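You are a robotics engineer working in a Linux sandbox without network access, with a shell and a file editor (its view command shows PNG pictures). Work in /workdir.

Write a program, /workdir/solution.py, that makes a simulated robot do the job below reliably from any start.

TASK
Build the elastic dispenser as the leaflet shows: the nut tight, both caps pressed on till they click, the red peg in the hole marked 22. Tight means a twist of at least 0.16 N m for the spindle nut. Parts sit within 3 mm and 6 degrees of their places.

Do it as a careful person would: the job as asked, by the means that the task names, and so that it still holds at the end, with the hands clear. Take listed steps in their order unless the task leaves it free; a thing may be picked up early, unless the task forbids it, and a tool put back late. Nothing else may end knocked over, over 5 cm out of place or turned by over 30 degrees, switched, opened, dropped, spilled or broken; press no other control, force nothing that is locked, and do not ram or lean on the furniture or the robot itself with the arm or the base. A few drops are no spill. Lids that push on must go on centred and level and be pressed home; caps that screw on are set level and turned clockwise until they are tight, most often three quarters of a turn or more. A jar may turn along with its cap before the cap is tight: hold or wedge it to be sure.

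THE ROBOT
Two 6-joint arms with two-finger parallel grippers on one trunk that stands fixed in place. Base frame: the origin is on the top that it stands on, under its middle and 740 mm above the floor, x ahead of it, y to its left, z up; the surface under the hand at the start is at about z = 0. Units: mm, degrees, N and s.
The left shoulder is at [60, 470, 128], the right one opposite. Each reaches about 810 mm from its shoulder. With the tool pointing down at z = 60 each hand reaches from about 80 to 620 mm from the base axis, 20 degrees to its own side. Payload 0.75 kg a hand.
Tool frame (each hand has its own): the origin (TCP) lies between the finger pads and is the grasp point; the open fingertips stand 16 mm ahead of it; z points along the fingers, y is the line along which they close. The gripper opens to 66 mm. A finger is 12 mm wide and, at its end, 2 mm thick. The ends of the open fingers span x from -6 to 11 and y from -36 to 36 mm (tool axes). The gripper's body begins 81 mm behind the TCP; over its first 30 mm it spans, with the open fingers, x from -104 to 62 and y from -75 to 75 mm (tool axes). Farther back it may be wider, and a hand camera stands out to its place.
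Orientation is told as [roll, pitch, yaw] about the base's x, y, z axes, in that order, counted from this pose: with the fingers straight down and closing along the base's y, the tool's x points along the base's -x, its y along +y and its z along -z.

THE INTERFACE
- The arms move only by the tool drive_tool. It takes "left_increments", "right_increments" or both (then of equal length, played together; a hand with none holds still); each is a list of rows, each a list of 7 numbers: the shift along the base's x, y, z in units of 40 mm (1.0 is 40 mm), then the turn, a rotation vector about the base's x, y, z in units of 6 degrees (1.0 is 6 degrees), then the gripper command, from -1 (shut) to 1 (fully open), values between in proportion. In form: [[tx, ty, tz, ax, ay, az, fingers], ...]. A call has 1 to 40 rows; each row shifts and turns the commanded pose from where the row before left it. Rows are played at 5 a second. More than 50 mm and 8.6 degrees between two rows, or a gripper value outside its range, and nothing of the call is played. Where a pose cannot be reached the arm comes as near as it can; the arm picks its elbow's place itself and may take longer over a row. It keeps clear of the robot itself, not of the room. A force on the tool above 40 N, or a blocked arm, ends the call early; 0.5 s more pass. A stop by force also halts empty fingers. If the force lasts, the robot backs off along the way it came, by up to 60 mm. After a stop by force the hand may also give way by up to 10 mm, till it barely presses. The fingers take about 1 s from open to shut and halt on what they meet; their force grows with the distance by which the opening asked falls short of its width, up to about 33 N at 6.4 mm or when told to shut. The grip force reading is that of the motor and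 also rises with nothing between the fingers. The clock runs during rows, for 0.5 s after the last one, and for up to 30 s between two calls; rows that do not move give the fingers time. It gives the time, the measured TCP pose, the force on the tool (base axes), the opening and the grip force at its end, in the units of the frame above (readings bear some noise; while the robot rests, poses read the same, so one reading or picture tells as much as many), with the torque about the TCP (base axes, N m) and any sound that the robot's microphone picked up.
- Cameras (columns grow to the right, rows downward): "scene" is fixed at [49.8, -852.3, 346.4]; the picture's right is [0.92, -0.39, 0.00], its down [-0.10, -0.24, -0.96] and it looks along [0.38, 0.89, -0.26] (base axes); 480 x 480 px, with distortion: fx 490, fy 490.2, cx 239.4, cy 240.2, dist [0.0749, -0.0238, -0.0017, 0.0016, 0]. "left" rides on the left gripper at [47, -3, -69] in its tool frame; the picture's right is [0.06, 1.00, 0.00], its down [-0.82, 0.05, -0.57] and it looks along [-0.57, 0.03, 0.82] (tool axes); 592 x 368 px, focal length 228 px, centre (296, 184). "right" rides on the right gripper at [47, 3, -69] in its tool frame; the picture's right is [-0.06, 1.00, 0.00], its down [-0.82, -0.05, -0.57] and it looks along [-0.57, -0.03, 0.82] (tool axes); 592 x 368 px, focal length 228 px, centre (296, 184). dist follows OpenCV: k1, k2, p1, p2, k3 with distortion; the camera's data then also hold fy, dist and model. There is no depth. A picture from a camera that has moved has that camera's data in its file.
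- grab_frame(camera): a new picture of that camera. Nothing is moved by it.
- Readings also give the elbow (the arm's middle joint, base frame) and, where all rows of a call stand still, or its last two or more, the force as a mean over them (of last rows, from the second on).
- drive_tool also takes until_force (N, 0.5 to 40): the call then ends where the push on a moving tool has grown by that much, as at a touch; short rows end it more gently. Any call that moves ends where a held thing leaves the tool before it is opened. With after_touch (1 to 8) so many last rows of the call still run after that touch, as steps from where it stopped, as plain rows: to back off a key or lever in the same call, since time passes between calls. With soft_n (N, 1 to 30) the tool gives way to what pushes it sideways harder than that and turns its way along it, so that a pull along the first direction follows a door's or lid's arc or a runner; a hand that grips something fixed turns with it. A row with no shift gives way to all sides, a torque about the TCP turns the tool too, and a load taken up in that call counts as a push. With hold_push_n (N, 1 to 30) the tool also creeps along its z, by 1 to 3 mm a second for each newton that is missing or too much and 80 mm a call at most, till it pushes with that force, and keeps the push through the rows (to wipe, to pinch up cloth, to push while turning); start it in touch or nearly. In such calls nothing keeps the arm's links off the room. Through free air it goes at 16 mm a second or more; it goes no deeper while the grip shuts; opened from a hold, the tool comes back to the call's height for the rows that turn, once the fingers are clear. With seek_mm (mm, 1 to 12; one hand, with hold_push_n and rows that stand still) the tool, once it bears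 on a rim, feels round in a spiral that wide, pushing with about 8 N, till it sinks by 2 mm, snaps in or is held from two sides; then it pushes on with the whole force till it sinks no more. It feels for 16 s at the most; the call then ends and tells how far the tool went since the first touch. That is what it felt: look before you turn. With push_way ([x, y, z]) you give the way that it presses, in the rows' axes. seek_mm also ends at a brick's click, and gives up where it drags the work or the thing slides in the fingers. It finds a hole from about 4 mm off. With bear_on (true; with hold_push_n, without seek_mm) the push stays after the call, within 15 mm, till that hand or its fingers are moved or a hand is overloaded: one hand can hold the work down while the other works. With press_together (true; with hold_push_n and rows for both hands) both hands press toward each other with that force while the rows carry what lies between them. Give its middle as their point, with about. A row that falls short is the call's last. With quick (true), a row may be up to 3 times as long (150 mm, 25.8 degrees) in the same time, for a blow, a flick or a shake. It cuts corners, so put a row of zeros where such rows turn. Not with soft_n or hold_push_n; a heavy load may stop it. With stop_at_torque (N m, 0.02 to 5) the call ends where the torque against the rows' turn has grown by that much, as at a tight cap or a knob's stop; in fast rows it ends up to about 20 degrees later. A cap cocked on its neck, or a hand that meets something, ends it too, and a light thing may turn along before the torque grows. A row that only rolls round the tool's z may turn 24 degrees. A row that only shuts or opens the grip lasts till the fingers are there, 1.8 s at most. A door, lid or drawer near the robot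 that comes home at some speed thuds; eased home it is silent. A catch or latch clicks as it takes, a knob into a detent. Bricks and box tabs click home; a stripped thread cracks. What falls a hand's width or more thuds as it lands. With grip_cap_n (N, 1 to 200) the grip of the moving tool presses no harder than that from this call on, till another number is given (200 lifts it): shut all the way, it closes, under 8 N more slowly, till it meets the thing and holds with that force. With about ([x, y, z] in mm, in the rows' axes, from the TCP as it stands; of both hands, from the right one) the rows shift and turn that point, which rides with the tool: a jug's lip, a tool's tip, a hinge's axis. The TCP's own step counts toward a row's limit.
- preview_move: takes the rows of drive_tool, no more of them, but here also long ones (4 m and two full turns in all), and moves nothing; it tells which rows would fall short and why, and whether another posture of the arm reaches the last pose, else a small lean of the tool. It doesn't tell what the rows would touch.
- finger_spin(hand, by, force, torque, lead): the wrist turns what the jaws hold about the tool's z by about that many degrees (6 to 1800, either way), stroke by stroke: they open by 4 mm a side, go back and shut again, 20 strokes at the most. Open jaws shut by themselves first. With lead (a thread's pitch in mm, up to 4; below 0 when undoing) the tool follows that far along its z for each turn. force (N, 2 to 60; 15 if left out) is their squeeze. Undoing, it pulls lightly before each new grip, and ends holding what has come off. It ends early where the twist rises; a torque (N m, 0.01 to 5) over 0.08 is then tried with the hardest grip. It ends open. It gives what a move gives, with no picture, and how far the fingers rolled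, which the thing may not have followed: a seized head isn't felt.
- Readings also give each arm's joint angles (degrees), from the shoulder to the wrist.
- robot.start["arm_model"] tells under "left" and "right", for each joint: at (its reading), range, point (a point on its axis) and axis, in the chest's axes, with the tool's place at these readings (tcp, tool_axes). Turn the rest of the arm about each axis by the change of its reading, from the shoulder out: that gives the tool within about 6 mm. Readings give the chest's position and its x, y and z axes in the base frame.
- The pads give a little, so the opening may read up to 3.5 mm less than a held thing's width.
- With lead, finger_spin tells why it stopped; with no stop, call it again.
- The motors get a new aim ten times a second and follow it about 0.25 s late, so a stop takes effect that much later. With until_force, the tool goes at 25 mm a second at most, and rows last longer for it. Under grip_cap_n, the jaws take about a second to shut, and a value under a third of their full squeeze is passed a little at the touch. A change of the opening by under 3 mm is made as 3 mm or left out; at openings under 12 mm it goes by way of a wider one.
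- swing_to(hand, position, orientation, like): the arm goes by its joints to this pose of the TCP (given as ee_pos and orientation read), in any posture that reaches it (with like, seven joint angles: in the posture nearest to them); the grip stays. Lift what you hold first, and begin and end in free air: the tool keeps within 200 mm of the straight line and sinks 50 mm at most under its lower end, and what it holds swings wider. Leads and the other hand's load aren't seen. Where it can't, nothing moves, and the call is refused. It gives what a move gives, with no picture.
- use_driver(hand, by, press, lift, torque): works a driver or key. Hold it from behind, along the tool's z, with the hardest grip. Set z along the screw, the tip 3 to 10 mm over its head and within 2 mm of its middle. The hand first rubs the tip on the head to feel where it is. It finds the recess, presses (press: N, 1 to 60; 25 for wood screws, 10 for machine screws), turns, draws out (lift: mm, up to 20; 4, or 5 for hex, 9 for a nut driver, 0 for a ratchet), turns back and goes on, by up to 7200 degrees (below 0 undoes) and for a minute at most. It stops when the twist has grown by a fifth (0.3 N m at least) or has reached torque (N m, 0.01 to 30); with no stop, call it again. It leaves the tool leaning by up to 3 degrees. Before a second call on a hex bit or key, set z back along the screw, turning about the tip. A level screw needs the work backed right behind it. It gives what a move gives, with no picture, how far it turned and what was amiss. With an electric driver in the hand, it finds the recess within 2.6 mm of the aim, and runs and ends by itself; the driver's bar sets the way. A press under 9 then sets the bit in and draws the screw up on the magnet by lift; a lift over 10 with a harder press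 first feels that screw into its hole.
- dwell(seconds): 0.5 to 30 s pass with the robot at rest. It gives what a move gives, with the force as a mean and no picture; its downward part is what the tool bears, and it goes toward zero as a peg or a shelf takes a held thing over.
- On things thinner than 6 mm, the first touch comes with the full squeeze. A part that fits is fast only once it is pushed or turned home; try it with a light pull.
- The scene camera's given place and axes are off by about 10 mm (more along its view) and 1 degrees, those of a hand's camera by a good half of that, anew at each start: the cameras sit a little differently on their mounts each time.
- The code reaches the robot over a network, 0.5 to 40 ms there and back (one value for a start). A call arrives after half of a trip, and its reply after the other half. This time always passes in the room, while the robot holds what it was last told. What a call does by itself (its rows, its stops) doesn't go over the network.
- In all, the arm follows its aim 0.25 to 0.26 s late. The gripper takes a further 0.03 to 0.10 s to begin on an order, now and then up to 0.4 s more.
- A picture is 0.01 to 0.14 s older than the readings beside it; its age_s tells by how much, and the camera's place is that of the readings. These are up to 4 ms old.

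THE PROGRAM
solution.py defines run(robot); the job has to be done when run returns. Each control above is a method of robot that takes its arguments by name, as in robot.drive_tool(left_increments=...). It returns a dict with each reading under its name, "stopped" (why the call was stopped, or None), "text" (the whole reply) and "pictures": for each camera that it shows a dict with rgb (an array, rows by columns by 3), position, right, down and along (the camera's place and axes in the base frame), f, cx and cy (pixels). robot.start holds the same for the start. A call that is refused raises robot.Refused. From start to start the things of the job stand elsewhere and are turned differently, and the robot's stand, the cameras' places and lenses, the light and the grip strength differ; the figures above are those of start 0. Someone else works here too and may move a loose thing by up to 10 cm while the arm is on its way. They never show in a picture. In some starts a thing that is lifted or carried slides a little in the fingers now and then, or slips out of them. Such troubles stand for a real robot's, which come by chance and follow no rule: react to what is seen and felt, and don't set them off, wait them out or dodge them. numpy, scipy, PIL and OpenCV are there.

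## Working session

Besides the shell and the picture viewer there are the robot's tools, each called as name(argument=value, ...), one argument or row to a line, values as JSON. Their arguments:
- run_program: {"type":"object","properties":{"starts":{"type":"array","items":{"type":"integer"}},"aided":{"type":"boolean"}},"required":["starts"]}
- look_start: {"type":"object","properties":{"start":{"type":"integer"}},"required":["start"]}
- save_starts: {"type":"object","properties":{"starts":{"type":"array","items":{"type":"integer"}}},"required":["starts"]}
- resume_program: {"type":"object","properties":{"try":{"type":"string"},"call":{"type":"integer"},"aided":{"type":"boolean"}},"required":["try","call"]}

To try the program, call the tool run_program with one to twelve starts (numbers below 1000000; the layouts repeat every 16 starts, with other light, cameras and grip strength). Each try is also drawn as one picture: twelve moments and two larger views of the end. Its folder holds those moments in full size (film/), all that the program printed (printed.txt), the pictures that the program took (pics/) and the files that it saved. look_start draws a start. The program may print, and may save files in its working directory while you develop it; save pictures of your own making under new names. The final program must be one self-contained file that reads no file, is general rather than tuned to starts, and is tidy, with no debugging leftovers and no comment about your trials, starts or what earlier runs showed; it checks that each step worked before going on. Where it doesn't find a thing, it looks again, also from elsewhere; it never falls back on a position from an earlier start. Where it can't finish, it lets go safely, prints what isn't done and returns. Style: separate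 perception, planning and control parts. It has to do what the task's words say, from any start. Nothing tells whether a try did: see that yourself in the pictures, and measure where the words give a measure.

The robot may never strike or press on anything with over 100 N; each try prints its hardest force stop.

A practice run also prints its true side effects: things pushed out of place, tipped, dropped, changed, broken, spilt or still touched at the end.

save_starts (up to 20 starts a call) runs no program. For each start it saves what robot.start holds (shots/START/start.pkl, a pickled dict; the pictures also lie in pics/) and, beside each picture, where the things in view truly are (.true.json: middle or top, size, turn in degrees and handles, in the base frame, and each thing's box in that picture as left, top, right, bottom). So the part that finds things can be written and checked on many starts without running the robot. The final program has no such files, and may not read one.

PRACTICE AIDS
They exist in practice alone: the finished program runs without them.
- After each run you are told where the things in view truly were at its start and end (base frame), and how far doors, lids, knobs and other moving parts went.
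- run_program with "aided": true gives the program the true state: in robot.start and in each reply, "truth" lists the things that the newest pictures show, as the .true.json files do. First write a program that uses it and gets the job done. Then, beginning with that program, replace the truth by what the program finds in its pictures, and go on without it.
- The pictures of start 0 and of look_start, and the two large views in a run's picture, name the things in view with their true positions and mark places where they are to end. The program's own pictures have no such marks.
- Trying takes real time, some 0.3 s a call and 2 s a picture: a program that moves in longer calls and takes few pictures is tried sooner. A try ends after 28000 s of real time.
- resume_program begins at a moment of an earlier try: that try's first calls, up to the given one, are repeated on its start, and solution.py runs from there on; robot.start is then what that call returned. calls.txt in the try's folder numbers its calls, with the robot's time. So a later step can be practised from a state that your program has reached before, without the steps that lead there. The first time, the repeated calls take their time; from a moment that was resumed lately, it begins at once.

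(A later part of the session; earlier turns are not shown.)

```bash
cd /workdir && cat src/00_head.py src/10_geometry.py src/15_kinematics.py src/20_shapes.py src/21_kit.py src/22_hand.py
```

```text
"""Builds the elastic dispenser in the order of its leaflet."""

from collections import namedtuple
from copy import copy
from itertools import islice, product

import cv2
import numpy as np
from scipy.ndimage import distance_transform_edt, gaussian_filter1d
from scipy.optimize import least_squares
from scipy.spatial.transform import Rotation


class Trouble(Exception):
    """A step did not go as it should."""

# ----------------------------------------------------------------------------
# Geometry helpers (4 x 4 poses, mm and radians unless a name says degrees)
# ----------------------------------------------------------------------------

UP = np.array([0.0, 0.0, 1.0])
# Maps of the table share these cells; rows run along x.
CELL = 2.0
GRID = np.float32(np.stack(np.meshgrid(np.arange(20, 780, CELL), np.arange(-660, 660, CELL), 0, indexing="ij"), -1))[:, :, 0]


def cell_of(points):
    index = np.round((points[..., :2] - GRID[0, 0, :2]) / CELL).astype(int)
    return tuple(np.moveaxis(np.clip(index, 0, np.array(GRID.shape[:2]) - 1), -1, 0))


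def unit(v):
    v = np.asarray(v, float)
    return v / np.maximum(np.linalg.norm(v, axis=-1, keepdims=True), 1e-12)


def turn(rotvec):
    return cv2.Rodrigues(np.asarray(rotvec, float))[0]


def turn_of(R):
    return Rotation.from_matrix(R).as_rotvec()


def turn_z(degrees):
    return turn(UP * np.radians(degrees))


def turn_between(a, b):
    """The smallest rotation that takes direction a to direction b."""
    a, b = unit(a), unit(b)
    axis = np.cross(a, b)
    if np.linalg.norm(axis) < 1e-9:
        return np.eye(3) if a @ b > 0 else turn(np.pi * unit(np.cross(a, [0.6, 0.8, 0.1])))
    return turn(unit(axis) * np.arctan2(np.linalg.norm(axis), a @ b))


def pose(R=None, p=(0, 0, 0)):
    T = np.eye(4)
    if R is not None:
        T[:3, :3] = R
    T[:3, 3] = p
    return T


def inverse(T):
    return pose(T[:3, :3].T, -T[:3, :3].T @ T[:3, 3])


def apply(T, points):
    return np.asarray(points, float) @ T[:3, :3].T + T[:3, 3]


def shifted(T, offset):
    return pose(T[:3, :3], T[:3, 3] + offset)


def small(x):
    """The pose for a shift x[:3] and a rotation vector x[3:]."""
    return pose(turn(x[3:]), x[:3])


def offset_of(T):
    return np.r_[T[:3, 3], turn_of(T[:3, :3])]


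def bearing(v):
    return np.degrees(np.arctan2(v[1], v[0]))


def heading(degrees):
    return np.array([np.cos(np.radians(degrees)), np.sin(np.radians(degrees)), 0.0])


def wrap(degrees):
    return (degrees + 180.0) % 360.0 - 180.0


def angle_between(a, b):
    return np.degrees(np.arccos(np.clip(unit(a) @ unit(b), -1, 1)))


def gap(a, b):
    """The level distance between two points."""
    return float(np.hypot(a[0] - b[0], a[1] - b[1]))


# ----------------------------------------------------------------------------
# Kinematics of one arm (joint angles in degrees, shoulder to wrist)
# ----------------------------------------------------------------------------

SIDES = ("left", "right")
UPPER_ARM = np.array([60.0, 0.0, 300.0])
FOREARM = 300.0
WRIST_TO_TOOL = 199.7
TOOL_DOWN = np.diag([-1.0, 1.0, -1.0])
TOOL_IN_WRIST = np.array([[0.0, 0.0, 1.0], [0.0, 1.0, 0.0], [-1.0, 0.0, 0.0]])


def tool_turn(yaw, tilt=0.0):
    """The tool pointing down and leaning its fingers by tilt toward the bearing yaw."""
    return turn_z(yaw) @ turn([0, -np.radians(tilt), 0]) @ TOOL_DOWN


class Kinematics:
    def __init__(self, side):
        self.sign = 1.0 if side == "right" else -1.0
        self.shoulder = np.array([60.0, -470.0 * self.sign, 128.0])

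    def forward(self, joints):
        swing, shoulder, elbow, roll, pitch, spin = np.radians(joints)
        upper = turn([0, 0, self.sign * swing]) @ turn([0, shoulder, 0])
        fore = upper @ turn([0, elbow - np.pi / 2, 0])
        hand = fore @ turn([self.sign * roll, 0, 0]) @ turn([0, pitch, 0]) @ turn([self.sign * spin, 0, 0])
        point = self.shoulder + upper @ UPPER_ARM + FOREARM * fore[:, 0] + WRIST_TO_TOOL * hand[:, 0]
        return pose(hand @ TOOL_IN_WRIST, point)

    def wrist(self, tool):
        return tool[:3, 3] - WRIST_TO_TOOL * tool[:3, 2] - self.shoulder

    def stretch(self, tool):
        """The distance from the shoulder to the wrist."""
        return float(np.linalg.norm(self.wrist(tool)))

    def sag(self, joints):
        """How far the joints give under the arm's own weight."""
        return np.array([0.0, 0.1 + 0.0027 * np.hypot(*self.wrist(self.forward(joints))[:2]), 0.6, 0.0, -0.3, 0.0])

    def backward(self, tool):
        """The joint angles with the elbow up and the wrist bent down."""
        wrist, upper = self.wrist(tool), np.linalg.norm(UPPER_ARM)
        span = min(np.linalg.norm(wrist), upper + FOREARM - 0.5)
        crook = np.arctan2(UPPER_ARM[0], UPPER_ARM[2])
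        bend = np.arccos((span ** 2 - upper ** 2 - FOREARM ** 2) / (2 * upper * FOREARM))
        lean = np.arctan2(np.hypot(*wrist[:2]), wrist[2])
        shoulder = lean - np.arctan2(FOREARM * np.sin(bend), upper + FOREARM * np.cos(bend)) - crook
        swing, elbow = np.arctan2(wrist[1], wrist[0]), bend + crook
        fore = turn([0, 0, swing]) @ turn([0, shoulder + elbow - np.pi / 2, 0])
        M = fore.T @ tool[:3, :3] @ TOOL_IN_WRIST.T
        roll, pitch, spin = np.arctan2(M[1, 0], -M[2, 0]), np.arccos(np.clip(M[0, 0], -1, 1)), np.arctan2(M[0, 1], M[0, 2])
        return np.degrees([self.sign * swing, shoulder, elbow, self.sign * roll, pitch, self.sign * spin])


# ----------------------------------------------------------------------------
# Shapes: the kit's parts as cylinders, boxes and holes, each in its own frame
# ----------------------------------------------------------------------------

class Solid:
    """What cylinders and boxes share: a colour class and a test for rays."""

    def blocks(self, points, eye, margin):
        """Which of the sight lines from the points to the eye pass through the solid."""
        near, far = self.span(points, eye - points, margin)
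        return (np.maximum(near, 0.0) < np.minimum(far, 1.0))

    @staticmethod
    def slab(start, step, low, high):
        step = np.where(np.abs(step) < 1e-9, 1e-9, step)
        a, b = (low - start) / step, (high - start) / step
        return np.minimum(a, b), np.maximum(a, b)


def circle_edge(centre, radius):
    angles = np.linspace(0, 2 * np.pi, int(np.clip(4 * round(radius), 24, 120)), endpoint=False)
    out = np.c_[np.cos(angles), np.sin(angles), 0 * angles]
    return centre + radius * out, np.cross(UP, out), out


def line_edge(a, b, out, step):
    count = max(2, int(round(np.linalg.norm(b - a)) / step))
    share = (np.arange(count)[:, None] + 1.0) / (count + 1)
    return a + share * (b - a), np.tile(unit(b - a), (count, 1)), np.tile(out, (count, 1))


class Cylinder(Solid):
    def __init__(self, radius, low, high, colour, at=(0, 0), rims="tb", sides=True):
        self.radius, self.low, self.high, self.colour = radius, low, high, colour
        self.at, self.rims, self.sides = np.array([at[0], at[1], 0.0]), rims, sides
        rim = circle_edge(self.at, radius)[0]
        self.corners = np.r_[rim + UP * low, rim + UP * high]

    def span(self, start, step, margin):
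        near, far = self.slab(start[:, 2], step[:, 2], self.low - margin, self.high + margin)
        p, d = (start - self.at)[:, :2], step[:, :2]
        a, b = np.maximum((d * d).sum(1), 1e-9), (p * d).sum(1)
        square = b * b - a * ((p * p).sum(1) - (self.radius + margin) ** 2)
        root = np.sqrt(np.maximum(square, 0))
        return np.maximum(near, (-b - root) / a), np.minimum(far, (-b + root) / a)

    def edges(self, eye):
        for rim, height in (("t", self.high), ("b", self.low)):
            if rim in self.rims:
                yield circle_edge(self.at + UP * height, self.radius)
        distance = gap(eye, self.at)
        if self.sides and self.high - self.low > 3.5 and distance > 1.5 * self.radius:
            for side in (-1, 1):
                out = heading(bearing(eye - self.at) + side * np.degrees(np.arccos(self.radius / distance)))
                foot = self.at + self.radius * out
                yield line_edge(foot + UP * self.low, foot + UP * self.high, out, 1.5)


class Box(Solid):
    def __init__(self, low, high, colour, step=3.0, foot=True):
        self.low, self.high = np.array(low, float), np.array(high, float)
        self.colour, self.step, self.foot = colour, step, foot
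        self.corners = np.array(list(product(*zip(self.low, self.high))))

    def span(self, start, step, margin):
        near, far = self.slab(start, step, self.low - margin, self.high + margin)
        return near.max(1), far.min(1)

    def edges(self, eye):
        (x0, y0, z0), (x1, y1, z1) = self.low, self.high
        corners = np.array([[x0, y0, 0], [x1, y0, 0], [x1, y1, 0], [x0, y1, 0]])
        for k in range(4):
            a, b = corners[k], corners[(k + 1) % 4]
            out = unit(np.cross(b - a, UP))
            for height in (z1, z0)[:1 + self.foot]:
                yield line_edge(a + UP * height, b + UP * height, out, self.step)


class Hole:
    """The mouth of a bore; it faces up, or down where facing is -1. With a depth it can be seen through."""

    def __init__(self, radius, height, at=(0, 0), facing=1, dark=True, depth=0):
        self.radius, self.centre = radius, np.array([at[0], at[1], height], float)
        self.facing, self.dark, self.depth = facing, dark, depth

    def edges(self, eye):
        """The rim, and what shows of the far rim, drawn in the mouth's plane."""
        over = (eye[2] - self.centre[2]) * self.facing
        if over > 0:
            yield circle_edge(self.centre, self.radius)
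        if over > 0 and self.depth:
            share = self.depth / (over + self.depth)
            middle = self.centre + share * (eye - self.centre) * (1, 1, 0)
            points, tangents, out = circle_edge(middle, (1 - share) * self.radius)
            within = np.linalg.norm(points - self.centre, axis=1) < self.radius - 1
            yield points[within], tangents[within], out[within]


class Shape:
    """Solids and holes; of the colours named as rounded only the outlines count."""

    def __init__(self, solids, holes=(), rounded=()):
        self.solids, self.holes, self.rounded = list(solids), list(holes), rounded
        self.colours = sorted({solid.colour for solid in self.solids})
        self.corners = np.concatenate([solid.corners for solid in self.solids])
        self.height = self.corners[:, 2].max()
        self.radius = np.hypot(*self.corners[:, :2].T).max()

    def blocks(self, points, eye, margin, colour=None):
        hit = np.zeros(len(points), bool)
        for solid in self.solids:
            if colour in (None, solid.colour):
                hit |= solid.blocks(points, eye, margin)
        return hit

    def edges(self, eye):
        """Edge samples for an eye: points, tangents, outward ways, cues and which are in sight.

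        The cue says what the picture has to show there: the solid's colour ending (an
        outline), a dark hole, or any step at all (a crease).
        """
        rows = []
        for solid in self.solids:
            for points, tangents, out in solid.edges(eye):
                rows.append((points, tangents, out, np.full(len(points), solid.colour, object)))
        for hole in self.holes:
            for points, tangents, out in hole.edges(eye):
                rows.append((points, tangents, out, np.full(len(points), "dark" if hole.dark else "crease", object)))
        points, tangents, out, cues = (np.concatenate(column) for column in zip(*rows))
        sight = unit(eye - points)
        seen = ~self.blocks(points + 0.3 * sight, eye, -0.02)
        across = unit(np.cross(tangents, sight))
        across *= np.sign((across * out).sum(1) + 1e-9)[:, None]
        for colour in self.colours:
            own = np.flatnonzero(cues == colour)
            beside = points[own] + 0.7 * across[own] - 400 * sight[own]
            inside = own[self.blocks(beside, eye, 0.0, colour)]
            cues[inside] = "crease"
            if colour in self.rounded:
                seen[inside] = False
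        return points, tangents, across, cues, seen


# The base's frame lies under its middle; u runs along the rule from 0 to 26, v away from it.
PLATE_TOP = 14.0
RULE_TOP = 28.0
SPINDLE = np.array([-90.0, 19.0, 0.0])
SPINDLE_TOP = 74.0
PINS = np.array([[45.0, 13.0, 0.0], [75.0, 35.0, 0.0], [105.0, 13.0, 0.0]])
PIN_TOP = 55.0
RULE_HOLES = {mark: np.array([10.0 * mark - 135.0, -52.0, 0.0]) for mark in (18, 20, 22, 24, 26)}

BASE = Shape(
    [Box((-154.6, -74.5, 0), (154.6, 74.5, 13.2), "green", foot=False),
     Box((-145.05, -70.1, PLATE_TOP), (145.05, -43.9, RULE_TOP), "warm"),
     Cylinder(3, RULE_TOP, 44, "metal", (-135, -52), rims="", sides=False),
     Cylinder(4.9, PLATE_TOP, 62, "dark", SPINDLE, rims="b"),
     Cylinder(3.7, 62, SPINDLE_TOP, "dark", SPINDLE, rims="", sides=False)]
    + [Cylinder(2.84, PLATE_TOP, PIN_TOP - 2, "dark", pin, rims="b") for pin in PINS],
    [Hole(4.12, RULE_TOP, at) for at in RULE_HOLES.values()], rounded=("green",))

# The board's frame lies on the table under its middle, with x away from the robot.
BOARD_TOP = 12.0
BOARD_HALF = np.array([290.0, 360.0])
LEAFLET_FOOT, LEAFLET_HALF_WIDTH, LEAFLET_SLOPE = 86.0, 210.0, 1.38
BOARD = Shape(
    [Box((*-BOARD_HALF, 0), (*BOARD_HALF, BOARD_TOP), "blue", step=10, foot=False),
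     Box((0, -135, BOARD_TOP), (30, -105, 27), "warm", foot=False)]
    + [Box((x - 2, 111, BOARD_TOP), (x + 2, 159, 20), "warm", foot=False) for x in (6.5, 24.5)]
    + [Box((-254, y - 3, BOARD_TOP), (-190, y + 3, 24), "warm", foot=False) for y in (-271, -239)],
    [Hole(4.3, 27, (15, -120))])

# A kind of part: its shape; its hue against the board's (logarithms of red to green and of
# green to blue); its width between the fingers and the height at which they take it;
# and, in the base's frame, its seats and the height at which its close fit begins.
Kind = namedtuple("Kind", "name shape hue width grip seats entry")

WASHER = Kind(
    "brake washer", Shape([Cylinder(18.75, 0, 6, "warm")],
                          [Hole(6.1, 6, dark=False, depth=6), Hole(6.1, 0, facing=-1, dark=False, depth=6)]),
    (0.41, 0.23), 38.0, 4.6, [SPINDLE + 14 * UP], 62.0)
TURNTABLE = Kind(
    "turntable", Shape([Cylinder(52, 0, 3, "grey", rims="t", sides=False), Cylinder(10.9, 3, 41, "grey")],
                       [Hole(5.9, 41)]),
    (0.03, -0.01), 21.8, 27.0, [SPINDLE + 20 * UP], 62.0)
ROLL = Kind(
    "elastic roll", Shape([Cylinder(47, 0, 13, "blue"), Cylinder(16.8, 13, 34, "warm")], [Hole(12.4, 34)]),
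    (-0.07, -0.31), 33.6, 24.0, [SPINDLE + 23 * UP], 61.0)
COVER = Kind(
    "reel cover", Shape([Cylinder(52, 0, 3, "white", rims="t", sides=False), Cylinder(23.9, 3, 20, "white")],
                        [Hole(18.3, 20)]),
    (0.06, 0.01), 47.8, 13.0, [SPINDLE + 36 * UP], 57.0)
NUT = Kind(
    "spindle nut", Shape([Cylinder(20.6, 6, 16, "dark"), Cylinder(10, 0, 6, "dark", rims="", sides=False)],
                         [Hole(4.2, 16)]),
    (0.04, -0.05), 41.2, 10.5, [SPINDLE + 61.5 * UP], SPINDLE_TOP)
ROLLER = Kind(
    "guide roller", Shape([Cylinder(10.95, 0, 2, "warm", rims="b", sides=False), Cylinder(8.9, 2, 22, "warm", rims=""),
                           Cylinder(10.95, 22, 24, "warm", rims="t", sides=False)],
                          [Hole(4.15, 24), Hole(4.15, 0, facing=-1)]),
    (0.55, 0.62), 21.9, 12.0, [pin + 14 * UP for pin in PINS], PIN_TOP)
BRIDGE_MIDDLE = np.array([75.0, 24.0, 0.0])
BRIDGE = Kind(
    "bridge plate", Shape([Box((-42.8, -22, 0), (42.8, 22, 5), "metal", step=2, foot=False)],
                          [Hole(3.6, 5, pin - BRIDGE_MIDDLE, dark=False) for pin in PINS]),
    (0.06, 0.0), 44.0, 4.6, [BRIDGE_MIDDLE + 38 * UP], PIN_TOP)
CAP = Kind(
    "pin cap", Shape([Cylinder(7.45, 0, 14.3, "blue"), Cylinder(5, 14.3, 17, "blue", rims="t", sides=False)],
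                     [Hole(3.4, 0, facing=-1)]),
    (-0.32, -0.52), 14.9, 9.0, [pin + 44 * UP for pin in PINS[::2]], PIN_TOP)
PEG = Kind(
    "red peg", Shape([Cylinder(7, 13, 35, "red"), Cylinder(6, 35, 36, "red", rims="t", sides=False),
                      Cylinder(3.9, 1.3, 13, "metal", rims="b"), Cylinder(2.8, 0, 1.3, "metal", rims="", sides=False)]),
    (0.82, 0.05), 14.0, 25.0, [RULE_HOLES[22] + 15 * UP], RULE_TOP)
LEAFLET_ORDER = (WASHER, TURNTABLE, ROLL, COVER, NUT, ROLLER, BRIDGE, CAP, PEG)
# The hand, in the tool's frame; a finger's y counts outward from its pad.
FULL_OPEN = 66.0
GRIP_POINT = np.array([2.5, 0.0, 10.0])
FINGERTIPS = pose(p=(3.0, 0.0, 15.7))
FINGER_EDGES = (((7.13, -0.07, 15.64), (-1.43, -0.12, 15.59), (0, -1, 1), 8),
                ((-1.43, -0.12, 15.59), (-18.08, 4.5, -30), (-1, -1, 0), 40),
                ((8.41, 1.86, 15.64), (15.54, 17.33, -20), (1, 1, 0), 30))
FINGER_HULLS = (np.array([(7.2, -0.1, 15.7), (-1.5, -0.1, 15.7), (8.5, 1.9, 15.7), (-1.5, 1.9, 15.7),
                          (15.6, 17.4, -20), (-18.1, 4.5, -30), (17.5, 6.5, -36), (18, 24, -36),
                          (-28, 7, -58), (-28, 30, -58)]),
                np.array([(19, 6.5, -36), (19, 90, -36), (20, 6.5, -59), (22, 90, -59), (-28, 7, -58)]))


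def both_fingers(points, opening):
    return [(np.asarray(points, float) + [0, opening / 2, 0]) * [1, side, 1] for side in (1, -1)]


def hand_points(opening):
    """Points on the outside of fingers, camera and gripper; those far from the tips have room added."""
    sections = np.array([(15.7, -1.5, 8.5, 0, 2), (-20, -15.5, 16.6, 3, 18.5), (-36, -22, 20, 4, 26),
                         (-58, -31, 23, 5, 38), (-76, -33, 25, 0, 46)])
    finger = []
    for z in np.r_[15.7:0:-2, 0:-76:-5]:
        x0, x1, y0, y1 = (np.interp(-z, -sections[:, 0], column) for column in sections.T[1:])
        finger += list(product(np.linspace(x0, x1, 5), np.linspace(y0, y1, 3), [z]))
    camera = product(np.linspace(30, 67, 6), np.linspace(-26, 26, 7), (-54, -76))
    body = product(np.linspace(-108, 66, 18), np.linspace(-79, 79, 16), (-77,))
    back = product((-108, -60, 0, 66), np.linspace(-79, 79, 7), (-115, -170))
    return np.concatenate(both_fingers(finger, opening) + [list(camera), list(body), list(back)])


def camera_mount(side):
    """Where a hand's camera is meant to sit."""
    sign = 1.0 if side == "left" else -1.0
    along = unit([-0.574, 0.0345 * sign, 0.818])
    down = unit(np.cross(along, [0.06 * sign, 0.998, 0.0]))
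    return pose(np.c_[np.cross(down, along), down, along], [47.0, -3.0 * sign, -68.5])


class FingerOutline:
    """The edges of the fingers that their own camera sees, as a shape to be fitted."""

    def __init__(self, opening):
        rows = []
        for start, end, out, count in FINGER_EDGES:
            for (a, b), side in zip(both_fingers([start, end], opening), (1, -1)):
                points = a + np.linspace(0.1, 0.9, count)[:, None] * (b - a)
                rows.append((points, np.tile(unit(b - a), (count, 1)), np.tile(unit(out) * [1, side, 1], (count, 1))))
        self.rows = [np.concatenate(column) for column in zip(*rows)]

    def edges(self, eye):
        count = len(self.rows[0])
        return (*self.rows, np.full(count, "dark", object), np.ones(count, bool))
```

```bash
cd /workdir && cat src/30_vision.py src/32_calibration.py
```

```text
# ----------------------------------------------------------------------------
# Perception: colours, edges and the fit of a shape to pictures
# ----------------------------------------------------------------------------

GAMMA = 2.2
# What sets a colour off from its surroundings, as weights of the logarithms of red, green and blue.
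TINTS = {"warm": (1, 0, -1), "blue": (-1, 0, 1), "green": (-1, 1, 0), "red": (1, -1, 0),
         "dark": (-1 / 3, -1 / 3, -1 / 3), "grey": (0.2, -0.8, -0.4), "white": (1 / 3, 1 / 3, 1 / 3)}


def ramp(value, low, high):
    return np.clip((value - low) / (high - low), 0.0, 1.0)


def log_colour(rgb):
    return np.log(rgb + 12.0)


class View:
    """One picture with the pose of its camera (x right, y down, z ahead)."""

    def __init__(self, picture, camera):
        self.picture = picture
        self.rgb = np.asarray(picture["rgb"], np.float32)
        self.light = (self.rgb / 255) ** GAMMA
        self.focal = float(picture["f"])
        self.centre = np.array([picture["cx"], picture["cy"]], float) - 0.5
        self.camera = camera
        self.mask([])

    def mask(self, hulls):
        """Marks all as free but the picture's border and the convex hulls of sets of points."""
        free = np.pad(np.ones(np.array(self.rgb.shape[:2]) - 2, np.uint8), 1)
        for points in hulls:
            cv2.fillConvexPoly(free, cv2.convexHull(np.round(self.project(points)).astype(np.int32)), 0)
        self.hulls, self.free = hulls, cv2.erode(free, np.ones((7, 7)))

    def without(self, parts):
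        """A copy in which these parts are masked out, too."""
        view = copy(self)
        view.mask(self.hulls + [part.corners for part in parts])
        return view

    def pixels_of(self, local):
        return local[..., :2] / np.maximum(local[..., 2:], 1.0) * self.focal + self.centre

    def project(self, points):
        return self.pixels_of(apply(inverse(self.camera), points))

    def on_level(self, pixels, height):
        """Where the pixels' rays meet a level plane."""
        rays = (np.asarray(pixels) - self.centre) / self.focal @ self.camera[:3, :2].T + self.camera[:3, 2]
        return self.camera[:3, 3] + rays * (height - self.camera[2, 3]) / np.minimum(rays[..., 2:], -1e-3)

    def tint(self, colour):
        return log_colour(cv2.GaussianBlur(self.rgb, (0, 0), 0.8)) @ np.float32(TINTS[colour])

    def blobs(self, colour, smallest, largest, step=0.08):
        """Pixel lists of the patches that a tint sets off at any of many levels."""
        tint = self.tint(colour)
        shown = tint[self.free > 0]
        for level in np.arange(np.percentile(shown, 25), shown.max(), step):
            _, labels, stats, _ = cv2.connectedComponentsWithStats(((tint > level) & (self.free > 0)).astype(np.uint8))
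            for label in 1 + np.flatnonzero((stats[1:, 4] > smallest) & (stats[1:, 4] < largest)):
                left, top, width, height, _ = stats[label]
                yield np.argwhere(labels[top:top + height, left:left + width] == label)[:, ::-1] + (left, top)

    def from_above(self, height):
        """The picture as a map of a level plane, and how much each cell of it is worth."""
        rays = GRID + np.float32(height * UP - self.camera[:3, 3])
        local = rays @ np.float32(self.camera[:3, :3])
        pixels, square = self.pixels_of(local), (rays * rays).sum(2)
        shown = cv2.erode(self.sample(self.free, pixels) * (local[..., 2] > 30), np.ones((3, 3)))
        worth = shown * ramp(-rays[..., 2] / np.sqrt(square), 0.5, 0.75) * (9e4 / square) ** 2
        return log_colour(self.sample(self.rgb, pixels)), np.float32(worth)

    def shows(self, pixels):
        height, width = self.free.shape
        u, v = np.clip(np.round(np.atleast_2d(pixels)), 0, [width - 1, height - 1]).astype(int).T
        return self.free[v, u] > 0

    def sees(self, points):
        return self.shows(self.project(points)) & ((points - self.camera[:3, 3]) @ self.camera[:3, 2] > 30)

    def colours(self, points):
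        return log_colour(self.sample(self.rgb, self.project(points)[None])[0]) if len(points) else np.zeros((0, 3))

    @staticmethod
    def sample(image, pixels):
        pixels = np.asarray(pixels, np.float32)
        return cv2.remap(image, pixels[..., 0], pixels[..., 1], cv2.INTER_LINEAR,
                         borderMode=cv2.BORDER_REPLICATE)

    def find_edges(self, pixels, normals, cues, reach):
        """Searches along the normals; gives each edge's distance (px) and a trust from 0 to 1."""
        steps = np.arange(-np.ceil(reach) - 3, np.ceil(reach) + 3.01, 0.5)
        line = pixels[:, None] + steps[None, :, None] * normals[:, None]
        aside = 0.8 * normals[:, None, ::-1] * [1, -1]
        light = sum(self.sample(self.light, line + k * aside) for k in (-1, 0, 1)) / 3
        light = gaussian_filter1d(light, 1.0, axis=1, mode="nearest")
        slope = np.linalg.norm(np.gradient(light, 0.5, axis=1), axis=2)
        profile = 255 * light ** (1 / GAMMA)
        contrast = np.linalg.norm(np.gradient(profile, 0.5, axis=1), axis=2) / (profile.mean(2) + 40)
        change = np.roll(log_colour(profile), 3, axis=1) - np.roll(log_colour(profile), -3, axis=1)
        gate = np.full(slope.shape, 0.6)
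        for cue in set(cues) & set(TINTS):
            gate[cues == cue] = np.maximum(ramp(change[cues == cue] @ TINTS[cue], 0.03, 0.25), 0.3 * (reach < 3))
        trust = gate * ramp(contrast, 0.02, 0.12)
        trust *= (slope >= np.roll(slope, 1, axis=1)) & (slope > np.roll(slope, -1, axis=1))
        trust *= np.abs(steps) <= reach + 0.25
        merit = trust * np.sqrt(contrast) * np.exp(-0.8 * (steps / reach) ** 2)
        rows, best = np.arange(len(pixels)), np.clip(merit.argmax(1), 1, len(steps) - 2)
        before, peak, after = (slope[rows, best + k] for k in (-1, 0, 1))
        fine = 0.25 * (before - after) / np.minimum(before - 2 * peak + after, -1e-6)
        return steps[best] + np.clip(fine, -0.25, 0.25), trust[rows, best]

    def edge_matches(self, shape, place, others, reach):
        """The shape's edge samples in sight, with where the picture has them."""
        to_camera = inverse(self.camera) @ place
        points, tangents, across, cues, seen = shape.edges(inverse(to_camera)[:3, 3])
        local = apply(to_camera, points)
        pixels = self.pixels_of(local)
        seen &= (local[:, 2] > 15) & self.shows(pixels)
        for other, other_place in others:
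            to_other = inverse(other_place)
            seen &= ~other.blocks(apply(to_other @ place, points) + 3.0 * unit(
                apply(to_other, self.camera[:3, 3]) - apply(to_other @ place, points)),
                apply(to_other, self.camera[:3, 3]), 1.0)
        index = np.flatnonzero(seen)
        if len(index) == 0:
            return None
        pixels, local = pixels[index], local[index]
        along = unit(self.pixels_of(local + 0.1 * tangents[index] @ to_camera[:3, :3].T) - pixels)
        outward = self.pixels_of(local + 0.1 * across[index] @ to_camera[:3, :3].T) - pixels
        normals = along[:, ::-1] * [1, -1]
        normals *= np.sign((normals * outward).sum(1))[:, None]
        distance, trust = self.find_edges(pixels, normals, cues[index], reach)
        return Matches(index, points[index], pixels + distance[:, None] * normals, normals, trust, cues[index])


Matches = namedtuple("Matches", "index points pixels normals trust cues")
Fit = namedtuple("Fit", "place support count strength weight")


def fit_shape(shape, views, guess, doubt, reaches=(6, 3, 2, 1.5), others=(), pivot=None, start=None):
    """Moves a shape from its guessed place until its edges lie on those of the pictures.

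    doubt gives the guess's standard deviations (3 in mm, 3 in degrees) in the frame pivot.
    The result tells the share of the edges that were found, their number, their mean
    trust and the weight matrix of what the pictures alone say.
    """
    pivot = guess if pivot is None else pivot
    in_pivot = inverse(pivot) @ guess
    prior = np.diag(1 / np.r_[doubt[:3], np.radians(doubt[3:])] ** 2)
    moved = np.eye(4) if start is None else inverse(pivot) @ start @ inverse(in_pivot)
    for reach in reaches:
        matched = [(view, view.edge_matches(shape, pivot @ moved @ in_pivot, others, reach)) for view in views]
        for scale in (0.6, 0.4, 0.3, 0.3):
            weight, pull, trusts = np.zeros((6, 6)), np.zeros(6), [np.zeros(1)]
            for view, match in matched:
                if match is None:
                    continue
                to_camera = inverse(view.camera) @ pivot
                points = apply(moved @ in_pivot, match.points)
                local = apply(to_camera, points)
                error = ((view.pixels_of(local) - match.pixels) * match.normals).sum(1)
                depth = np.maximum(local[:, 2:], 1.0)
                slope = np.c_[match.normals, -(match.normals * local[:, :2]).sum(1) / depth[:, 0]]
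                slope = (slope * view.focal / depth) @ to_camera[:3, :3]
                jacobian = np.c_[slope, np.cross(points - moved[:3, 3], slope)]
                share = match.trust / (1 + (error / (scale * reach)) ** 2) / max(1.0, reach / 2) ** 2
                weight += (jacobian.T * share) @ jacobian
                pull += jacobian.T @ (share * error)
                trusts.append(match.trust * (np.abs(error) < np.maximum(1.0, 0.5 * view.focal / depth[:, 0])))
            step = -np.linalg.solve(weight + prior, pull + prior @ offset_of(moved))
            moved = pose(turn(step[3:]) @ moved[:3, :3], moved[:3, 3] + step[:3])
    trusts = np.concatenate(trusts)
    return Fit(pivot @ moved @ in_pivot, (trusts > 0.15).mean(), (trusts > 0.15).sum(), trusts.mean(), weight)
# ----------------------------------------------------------------------------
# Perception: the base, and where hands and cameras truly are
# ----------------------------------------------------------------------------

DEGREES = np.array([1, 1, 1, *np.radians([1, 1, 1])])
WORST_MISFIT = 7.5


def base_guesses(view):
    """Rough places of the base, from patches like its yellow rule with the green plate beside them."""
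    green, guesses = view.tint("green"), []
    for pixels in view.blobs("warm", 600, 20000):
        centre, size, angle = cv2.minAreaRect(view.on_level(pixels, BOARD_TOP + RULE_TOP - 2)[:, :2].astype(np.float32))
        if not (130 < max(size) < 350 and 16 < min(size) < 55):
            continue
        turns = [pose(turn_z(angle + 90 * (size[1] > size[0]) + half), [*centre, BOARD_TOP]) for half in (0, 180)]
        beside = [(u, v, PLATE_TOP) for u in (-40, 0, 40) for v in (35, 50)]
        place = max(turns, key=lambda place: np.median(view.sample(green, view.project(apply(place, beside))[None])))
        missing = max(0.0, 145 - max(size) / 2)
        for along in ((0.0,) if missing < 20 else (-missing, missing)):
            guess = place @ pose(p=(along, 57, 0))
            if all(np.abs(guess - known)[:2, 3].max() > 12 or guess[:3, 0] @ known[:3, 0] < 0 for known in guesses):
                guesses.append(guess)
    return guesses


def fit_base(view, guess, doubt, others=(), pivot=None):
    """The base's fit in one view; its many parallel edges ask for a narrow search before wider ones."""
    best = None
    for widest in (3, 6, 12, 20):
        reaches = [reach for reach in (20, 12, 8, 6, 3, 2, 1.5, 1.5) if reach <= widest]
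        fit = fit_shape(BASE, [view], guess, doubt, reaches, others, pivot)
        best = fit if best is None or fit.support > best.support + 0.03 else best
        if best.support > 0.85:
            break
    return best


def find_base(view, expected=None):
    """The best fit of the base in one view, free in all six directions, or None."""
    doubt = (20, 20, 20, 5, 5, 5)
    fits = [fit_shape(BASE, [view], guess, doubt, (20, 12, 8, 5, 3, 2, 1.5, 1.5)) for guess in base_guesses(view)[:8]]
    fits += [] if expected is None else [fit_base(view, expected, doubt)]
    fits = [fit for fit in fits if fit.support > 0.6 and fit.count > 150 and abs(fit.place[2, 3] - BOARD_TOP) < 60
            and angle_between(fit.place[:3, 2], UP) < 16]
    return max(fits, key=lambda fit: fit.support * fit.count, default=None)


def flat_on_board(place):
    return pose(turn_z(bearing(place[:3, 0])), [*place[:2, 3], BOARD_TOP])


def whitener(weight, floor):
    """Scales the errors of a fit by what the picture tells, but trusts it no better than floor."""
    covariance = 2.0 * np.linalg.inv(weight + 1e-6 * np.eye(6)) + np.diag((floor * DEGREES) ** 2)
    return np.linalg.cholesky(np.linalg.inv(covariance)).T


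class Calibration:
    """The errors of each arm, and the base's place, from pictures of base and fingers.

    An arm's errors are its joints' offsets and the misplacements of its camera and of its shoulder.
    """

    DOUBT = np.array([(2.0, 0.5, 0.5, 3.0, 3.0, 3.0), (4.0, 4.0, 9.0, 0.6, 0.6, 0.6), (3.0, 3.0, 3.0, 0.5, 0.8, 0.1)])

    def __init__(self):
        self.chains = {side: Kinematics(side) for side in SIDES}
        self.greys = {side: np.zeros(3) for side in SIDES}
        self.forget()

    def forget(self):
        self.errors = {side: np.zeros((3, 6)) for side in SIDES}
        self.base = None
        self.base_sightings, self.finger_sightings = [], []

    def stand(self, side):
        shoulder = pose(p=self.chains[side].shoulder)
        return shoulder @ small(self.errors[side][2] * DEGREES) @ inverse(shoulder)

    def tool(self, side, joints):
        return self.stand(side) @ self.chains[side].forward(joints + self.errors[side][0])

    def joints(self, side, tool):
        """The readings at which the tool truly has this pose."""
        return self.chains[side].backward(inverse(self.stand(side)) @ tool) - self.errors[side][0]

    def mount(self, side):
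        return camera_mount(side) @ small(self.errors[side][1] * DEGREES)

    def learn(self, views):
        """Learns from views of the base by one empty, open hand; tells whether they were enough and agree."""
        if not self.learn_fingers(views):
            return False
        left = [view for view in views if not self.learn_base(view)]
        left = [view for view in left if not self.learn_base(view)]
        count = len(views) - len(left)
        base, fingers = (np.linalg.norm(np.reshape(misfits, (-1, 6)), axis=1) for misfits in self.misfits())
        note(f"misfits {base.round(1)} {fingers.round(1)}", 1)  #D
        return count >= 4 and max(np.percentile(base[-count:], 75), fingers[-1]) < WORST_MISFIT

    def learn_fingers(self, views):
        """Fits the fingers' outline; in the median of the pictures only they stay sharp."""
        side, outline, best = views[0].side, FingerOutline(views[0].opening), None
        median = View(dict(views[0].picture, rgb=np.median([view.rgb for view in views], 0)), camera_mount(side))
        for steps in sorted(product(range(-3, 4), repeat=3), key=np.linalg.norm):
            start = pose(p=median.camera[:3, :3] @ np.multiply(steps, (4, 4, 8)))
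            fit = fit_shape(outline, [median], np.eye(4), (5, 5, 8, 0.7, 0.7, 0.7), (20, 12, 8, 5, 3, 2, 1.5), start=start)
            best = fit if best is None or fit.support > best.support else best
            if best.support > 0.98:
                break
        if best.support < 0.85:
            return False
        scale = whitener(best.weight, np.array([0.1, 0.1, 0.1, 0.15, 0.15, 0.15]))
        self.finger_sightings.append((side, inverse(median.camera) @ best.place, scale))
        self.solve()
        return True

    def learn_base(self, view):
        """Fits the base in a view; tells whether it was found."""
        view.locate(self)
        fit = find_base(view, self.base)
        if fit is None:
            return False
        if self.base is None:
            self.base = flat_on_board(fit.place)
        scale = whitener(fit.weight, np.array([0.3, 0.3, 0.3, 0.1, 0.1, 0.1]))
        self.base_sightings.append((view.side, view.joints, inverse(view.camera) @ fit.place, scale))
        self.solve()
        return True

    def misfits(self):
        base = [scale @ offset_of(inverse(self.tool(side, joints) @ self.mount(side) @ seen) @ self.base)
                for side, joints, seen, scale in self.base_sightings]
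        return base, [scale @ offset_of(inverse(self.mount(side) @ seen)) for side, seen, scale in self.finger_sightings]

    def solve(self):
        def residuals(x):
            errors = x[3:].reshape(2, 3, 6)
            self.errors = dict(zip(SIDES, errors))
            if self.base is not None:
                self.base = pose(turn_z(x[2]), [x[0], x[1], BOARD_TOP])
            base, fingers = self.misfits()
            tamed = [misfit / (1 + misfit @ misfit / 40) ** 0.25 for misfit in base + fingers]
            return np.concatenate(tamed + [(errors / self.DOUBT).ravel(), 1e-3 * (x[:3] - place)])

        place = np.zeros(3) if self.base is None else np.r_[self.base[:2, 3], bearing(self.base[:3, 0])]
        start = np.concatenate([place] + [self.errors[side].ravel() for side in SIDES])
        residuals(least_squares(residuals, start, method="lm", xtol=1e-5, ftol=1e-4).x)


class HandView(View):
    """A picture of a hand camera, with the fingers masked out."""

    def __init__(self, picture, side, joints, opening, calibration):
        super().__init__(picture, None)
        self.side, self.joints, self.opening = side, joints, opening
        self.locate(calibration)

    def locate(self, calibration):
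        """Places the camera as the calibration now has it."""
        self.tool, self.grey = calibration.tool(self.side, self.joints), calibration.greys[self.side]
        self.camera = self.tool @ calibration.mount(self.side)
        self.mask([apply(self.tool, finger) for hull in FINGER_HULLS for finger in both_fingers(hull, self.opening)])
```

```bash
cd /workdir && cat src/40_parts.py src/45_scene.py
```

```text
# ----------------------------------------------------------------------------
# Perception: the board and the parts
# ----------------------------------------------------------------------------

FLIP = turn([np.pi, 0, 0])
LEAST_SUPPORT, DOUBTFUL = 0.52, 0.72


class Part:
    """A part of the kit as it was last seen."""

    def __init__(self, kind, place, merit=1.0):
        self.kind, self.place, self.merit = kind, place, merit

    @property
    def middle(self):
        return apply(self.place, UP * self.kind.shape.height / 2)

    @property
    def corners(self):
        return apply(self.place, self.kind.shape.corners)

    @property
    def lean(self):
        """Degrees from standing upright."""
        return angle_between(self.place[:3, 2], UP)


def find_board(views, base):
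    guesses = [pose(p=(base[0, 3] + ahead, base[1, 3] + aside, 0)) for ahead in (115, 135, 155) for aside in (-15, 0, 15)]
    fits = [fit_shape(BOARD, views, guess, (15, 15, 0.01, 0.01, 0.01, 2), reaches=(16, 10, 6, 3, 2)) for guess in guesses]
    fit = max(fits, key=lambda fit: fit.count)
    return fit.place if fit.support > 0.3 else None


def board_colour(views, board):
    """The logarithms of the board's colour in one camera's views."""
    points = apply(board, list(product(range(-280, 80, 20), range(-350, 351, 20), [BOARD_TOP])))
    points = points[np.abs(apply(inverse(board), points)[:, :2] - (-130, 0)).dot(np.diag([1 / 110, 1 / 180])).max(1) > 1]
    return np.median(np.concatenate([view.colours(points[view.sees(points)]) for view in views]), 0)


def within_work_area(board, points):
    local = apply(inverse(board), points)
    behind_leaflet = (local[..., 0] > LEAFLET_FOOT + 5) & (np.abs(local[..., 1]) < LEAFLET_HALF_WIDTH)
    return ~behind_leaflet & (local[..., 0] > -400) & (local[..., 0] < 200) & (np.abs(local[..., 1]) < 500)


def blended(views, height, measure):
    """The mean over the views of a measure of their maps of one level."""
    total, weight = 0.0, 0.02
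    for view in views:
        colours, worth = view.from_above(height)
        total, weight = total + worth * measure(colours - np.float32(view.grey)), weight + worth
    return total / weight


def edge_directions(colours):
    """Edges as complex numbers of twice their normal's angle, strong ones no larger than 1."""
    slope = cv2.Sobel(colours, -1, 0, 1) + 1j * cv2.Sobel(colours, -1, 1, 0)
    doubled = (slope * slope).sum(2)
    return doubled / (np.abs(doubled) + 0.6)


def likeness(kind, views, level):
    """A map of how much each place looks like a part on this level: by hue if small, else by outline."""
    if kind.shape.radius < 15:
        own = unit(kind.hue).astype(np.float32)
        tint = blended(views, level + 0.55 * kind.shape.height, lambda colours: np.maximum(
            -np.diff(colours) @ own - 1.2 * np.abs(np.diff(colours) @ (own[::-1] * np.float32([1, -1]))), 0))
        return cv2.GaussianBlur(tint, (0, 0), 0.5 * kind.shape.radius / CELL) - cv2.GaussianBlur(tint, (0, 0), 16 / CELL)
    body = kind.shape.solids[0]
    top = body.corners[:, 2].max()
    edges = blended(views, level + top, edge_directions)
    points, _, out = (np.concatenate(column) for column in zip(*body.edges(1e3 * UP)))
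    points, out = points[points[:, 2] > top - 0.1], out[points[:, 2] > top - 0.1]
    half, scores = int(kind.shape.radius / CELL) + 4, []
    for yaw in range(0, 180, 10 if kind is BRIDGE else 180):
        stencil = np.zeros((2 * half + 1, 2 * half + 1), complex)
        cells = np.round(points @ turn_z(yaw).T / CELL).astype(int)[:, :2] + half
        np.add.at(stencil, tuple(cells.T), (out @ turn_z(yaw).T @ (1, 1j, 0)) ** 2 / len(points))
        scores.append(sum(cv2.filter2D(np.float32(part(edges)), -1, cv2.GaussianBlur(part(stencil).copy(), (0, 0), 0.8))
                          for part in (np.real, np.imag)))
    return np.max(scores, 0)


def peaks(scores, radius):
    """The places of a map's peaks, from the highest down to a third of it."""
    least = max(scores.max() / 3, 0.04)
    while scores.max() > least:
        point = GRID[np.unravel_index(scores.argmax(), scores.shape)].astype(float)
        yield point
        scores = scores * (np.linalg.norm(GRID - point, axis=2) > radius)


def best_views(views, point, count, radius=8.0):
    """The views that show most of a disc round a point, and from nearest by."""
    disc = np.concatenate([circle_edge(point, share * radius)[0] for share in (0.3, 1.0)])
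    shown = [(view.sees(disc).mean(), view) for view in views]
    ranked = sorted(shown, key=lambda pair: -pair[0] / np.linalg.norm(point - pair[1].camera[:3, 3]))
    return [view for share, view in ranked if share > 0.4][:count]


def hue_error(kind, colour):
    """How far a colour, taken against the board's, is from a kind's; 1 is what light can explain."""
    hue, own = -np.diff(colour), np.array(kind.hue)
    strength = np.clip(hue @ own / (own @ own), 0.45, 1.5)
    return np.linalg.norm(hue - strength[..., None] * own, axis=-1) / (0.13 + 0.25 * np.linalg.norm(own))


def rim_hue_error(kind, place, views, others=()):
    """The hue_error of what the pictures have just inside the outline of a part at this place."""
    colours = []
    for view in views:
        match = view.edge_matches(kind.shape, place, others, 1.5)
        if match is not None:
            rim = match.cues == kind.shape.solids[0].colour
            if rim.any():
                inside = view.project(apply(place, match.points[rim])) - 2.5 * match.normals[rim]
                colours.append(log_colour(view.sample(view.rgb, inside[None])[0]) - view.grey)
    return hue_error(kind, np.median(np.concatenate(colours), 0)) if colours else np.inf


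def bore_evidence(shape, place, views):
    """From -1 to 1: whether the bores that face the cameras look dark."""
    signs = []
    for view, hole in product(views, shape.holes):
        centre = apply(place, hole.centre)
        if hole.dark and hole.facing * unit(view.camera[:3, 3] - centre) @ place[:3, 2] > 0.4:
            inner, outer = (view.colours(apply(place, circle_edge(hole.centre, share * hole.radius)[0])).mean()
                            for share in (0.4, 1.5))
            signs.append(2 * ramp(outer - inner, 0.1, 0.4) - 1)
    return np.mean(signs) if signs else 0.0


def resting_turns(kind):
    """The ways in which a part can rest, each with the height of its middle."""
    half = kind.shape.height / 2
    if kind is BRIDGE:
        return [(turn_z(yaw), half) for yaw in range(0, 360, 30)]
    turns = [(np.eye(3), half)] + [(FLIP, half)] * (kind in (CAP, PEG))
    if kind in (ROLLER, CAP, PEG):
        turns += [(turn_z(yaw) @ turn([0, np.pi / 2, 0]), kind.shape.radius)
                  for yaw in range(0, 180 if kind is ROLLER else 360, 45)]
    else:
        turns += [(lean(toward, 20), half + 5) for toward in range(0, 360, 60)]
    return turns


def refit(part, views, doubt=(5, 5, 5, 4, 4, 8), reaches=(8, 5, 3, 2, 1.5), others=()):
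    """The part fitted to the views from where it is thought to be; its merit is 0 where it is not there."""
    shape = part.kind.shape
    fit = fit_shape(shape, views, part.place, doubt, reaches, others, pivot=pose(p=part.middle))
    there = (fit.support > LEAST_SUPPORT and fit.count > 25
             and rim_hue_error(part.kind, fit.place, views, others) < 1 + ramp(fit.support, 0.7, 1.0))
    return Part(part.kind, fit.place, there * (fit.support + 0.15 * bore_evidence(shape, fit.place, views)))


def identify(kind, views, point, level, others=()):
    """The best fit of a kind of part that rests near a point, on about this level."""
    best = None
    for R, height in resting_turns(kind):
        guess = pose(R, np.r_[point[:2], level + height] - R[:, 2] * kind.shape.height / 2)
        part = refit(Part(kind, guess), views, (6, 6, 8, 4, 4, 20), others=others)
        part.merit *= 1.0 if part.lean < 30 else 0.92
        best = part if best is None or part.merit > best.merit else best
        if best.merit > 0.84 and kind is not BRIDGE:
            break
    return best


def find_parts(kind, views, places, count, others=()):
    """Up to count parts of a kind, the likeliest first; places maps, for each level, where one may rest."""
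    levels, scores = list(places), np.array([likeness(kind, views, level) * allowed for level, allowed in places.items()])
    found = []
    for point in islice(peaks(scores.max(0), 8 + 0.4 * kind.shape.radius), count + 5):
        level = levels[scores[(slice(None), *cell_of(point))].argmax()]
        near = best_views(views, point + (level + kind.shape.height / 2) * UP, 2, kind.shape.radius)
        part = identify(kind, near, point, level, others) if near else None
        if part and part.merit > 0 and -8 < part.middle[2] < 100:
            found = distinct(found + [part])
        if sum(part.merit > 0.85 for part in found) >= count:
            break
    return found[:count]


def distinct(parts):
    """The parts by falling merit, without those that overlap a better one."""
    kept = []
    for part in sorted(parts, key=lambda part: -part.merit):
        if all(gap(part.middle, other.middle) > 1.2 * min(part.kind.shape.radius, other.kind.shape.radius)
               for other in kept):
            kept.append(part)
    return kept
RAISED_LEVELS = (26.0, 40.0, 53.0, 68.0)


class Scene:
    """What is known of the table: the board, the base, and the parts, loose or fitted."""

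    def __init__(self, board, base):
        self.board, self.base = board, base
        self.loose, self.fitted = [], []

    def seated(self, kind, seat):
        return Part(kind, self.base @ pose(p=seat))

    def parts(self, without=None):
        return [self.seated(*step) for step in self.fitted] + [part for part in self.loose if part is not without]

    def things(self, without=None):
        """All that stands on the board, as (shape, place), the base first."""
        return [(BASE, self.base)] + [(part.kind.shape, part.place) for part in self.parts(without)]

    def follow_base(self, views):
        """Brings the base's place up to date from the views that show most of it; tells whether it was found."""
        plate = apply(self.base, list(product(range(-140, 141, 35), (-60, 0, 60), [PLATE_TOP])))
        views = sorted(views, key=lambda view: -view.sees(plate).sum())[:4]
        others = self.things()[1:1 + len(self.fitted)]
        fits = [fit_base(view, self.base, (5, 5, 1.5, 0.3, 0.3, 2), others) for view in views]
        note("base " + " ".join(f"s{fit.support:.2f} n{fit.count} {(fit.place - self.base)[:3, 3].round(1)}" for fit in fits), 1)  #D
        fits = [fit for fit in fits if fit.support > 0.7 and fit.count > 100] or list(filter(None, map(find_base, views)))
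        if fits:
            self.base = flat_on_board(np.average([fit.place for fit in fits], 0, [fit.count for fit in fits]))
        return bool(fits)

    def take_stock(self, views):
        """Finds the loose parts, large ones first; while some are in doubt it also looks on top of other things."""
        self.loose = []
        area = within_work_area(self.board, GRID)
        for raised, kind in product((False, True), sorted(LEAFLET_ORDER, key=lambda kind: -kind.shape.radius)):
            known = [part for part in self.parts() if part.kind is kind and part.merit > DOUBTFUL]
            if len(known) < len(kind.seats):
                floor = height_map(self.things())
                if raised:
                    free = area & (height_map([(kind.shape, part.place) for part in known]) == 0)
                    places = {level: free * widened(np.float32(np.abs(floor - level) < 8), kind.shape.radius)
                              for level in RAISED_LEVELS}
                else:
                    levels = (BOARD_TOP, BOARD_TOP + 10 if kind in (WASHER, BRIDGE) else 0.0)
                    places = dict.fromkeys(levels, area & (floor == 0))
                unexplained = [view.without(known) for view in views]
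                found = find_parts(kind, unexplained, places, len(kind.seats) - len(known), self.things())
                own = [part for part in self.loose if part.kind is kind]
                self.loose = [part for part in self.loose if part.kind is not kind] + distinct(own + found)
        note("stock " + " ".join(f"{show(p)}" for p in self.loose), 1)  #D

    def base_near(self, view, seat, others=()):
        """The base's place as one picture has it, at its truest near a seat, or None if it is not there."""
        fit = fit_base(view, self.base, (1.5, 1.5, 1, 0.15, 0.15, 0.5), [*others, *self.things()[1:]],
                       self.base @ pose(p=seat))
        note(f"  base near s{fit.support:.2f} n{fit.count} d{(apply(fit.place, seat) - apply(self.base, seat)).round(1)}", 1)  #D
        hidden = fit.count <= 40 * fit.support
        return self.base if hidden else fit.place if fit.support > 0.65 else None

    def on_seat(self, kind, seat, views):
        """The part that is on this seat's pin or in its hole, at any height, or None."""
        middle = apply(self.base, seat)
        others = [(BASE, self.base)] + [(part.kind.shape, part.place) for part in self.parts()
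                                        if part.kind is not kind or gap(part.middle, middle) > 8]
        best = None
        for height in np.arange(0, kind.entry - seat[2] + 6, 6):
            tilt = 6.0 if height else 1.5
            part = refit(self.seated(kind, seat + height * UP), views, (1.2, 1.2, 3, tilt, tilt, 1.5),
                         (6, 4, 3, 2, 1.5), others)
            there = gap(part.place[:3, 3], middle) < 3.5 and part.place[2, 3] > middle[2] - 3
            if there and part.merit > (best.merit + 0.05 if best else 0):
                best = part
            if best and best.merit > 0.8:
                break
        return best


def in_fingers(kind, view, held, others=()):
    """A held part's pose in the tool's frame, also if it has slid, or None if it is not seen there."""
    pivot, best = view.tool @ pose(p=GRIP_POINT), None
    for ahead, down, tilt, widest in [(0, 0, 0, 4), *product((0, -6, 6), (0, 7, -5), (0, -14, 14), (12,))]:
        guess = pivot @ small([ahead, 0, down, 0, np.radians(tilt), 0]) @ pose(p=-GRIP_POINT) @ held
        reaches = [reach for reach in (12, 7, 4, 2.5, 2, 2) if reach <= widest]
        fit = fit_shape(kind.shape, [view], guess, (3, 0.3, 2.5, 0.8, 5, 1.2), reaches, others, pivot)
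        best = fit if best is None or fit.strength > best.strength + 0.03 else best
    note(f"  in fingers s{best.support:.2f} n{best.count} turn{(offset_of(inverse(view.tool) @ best.place @ inverse(held)) / DEGREES)[3:].round(1)} shift{(inverse(view.tool) @ best.place - held)[:3, 3].round(1)}", 1)  #D
    return inverse(view.tool) @ best.place if best.support > 0.45 else None
```

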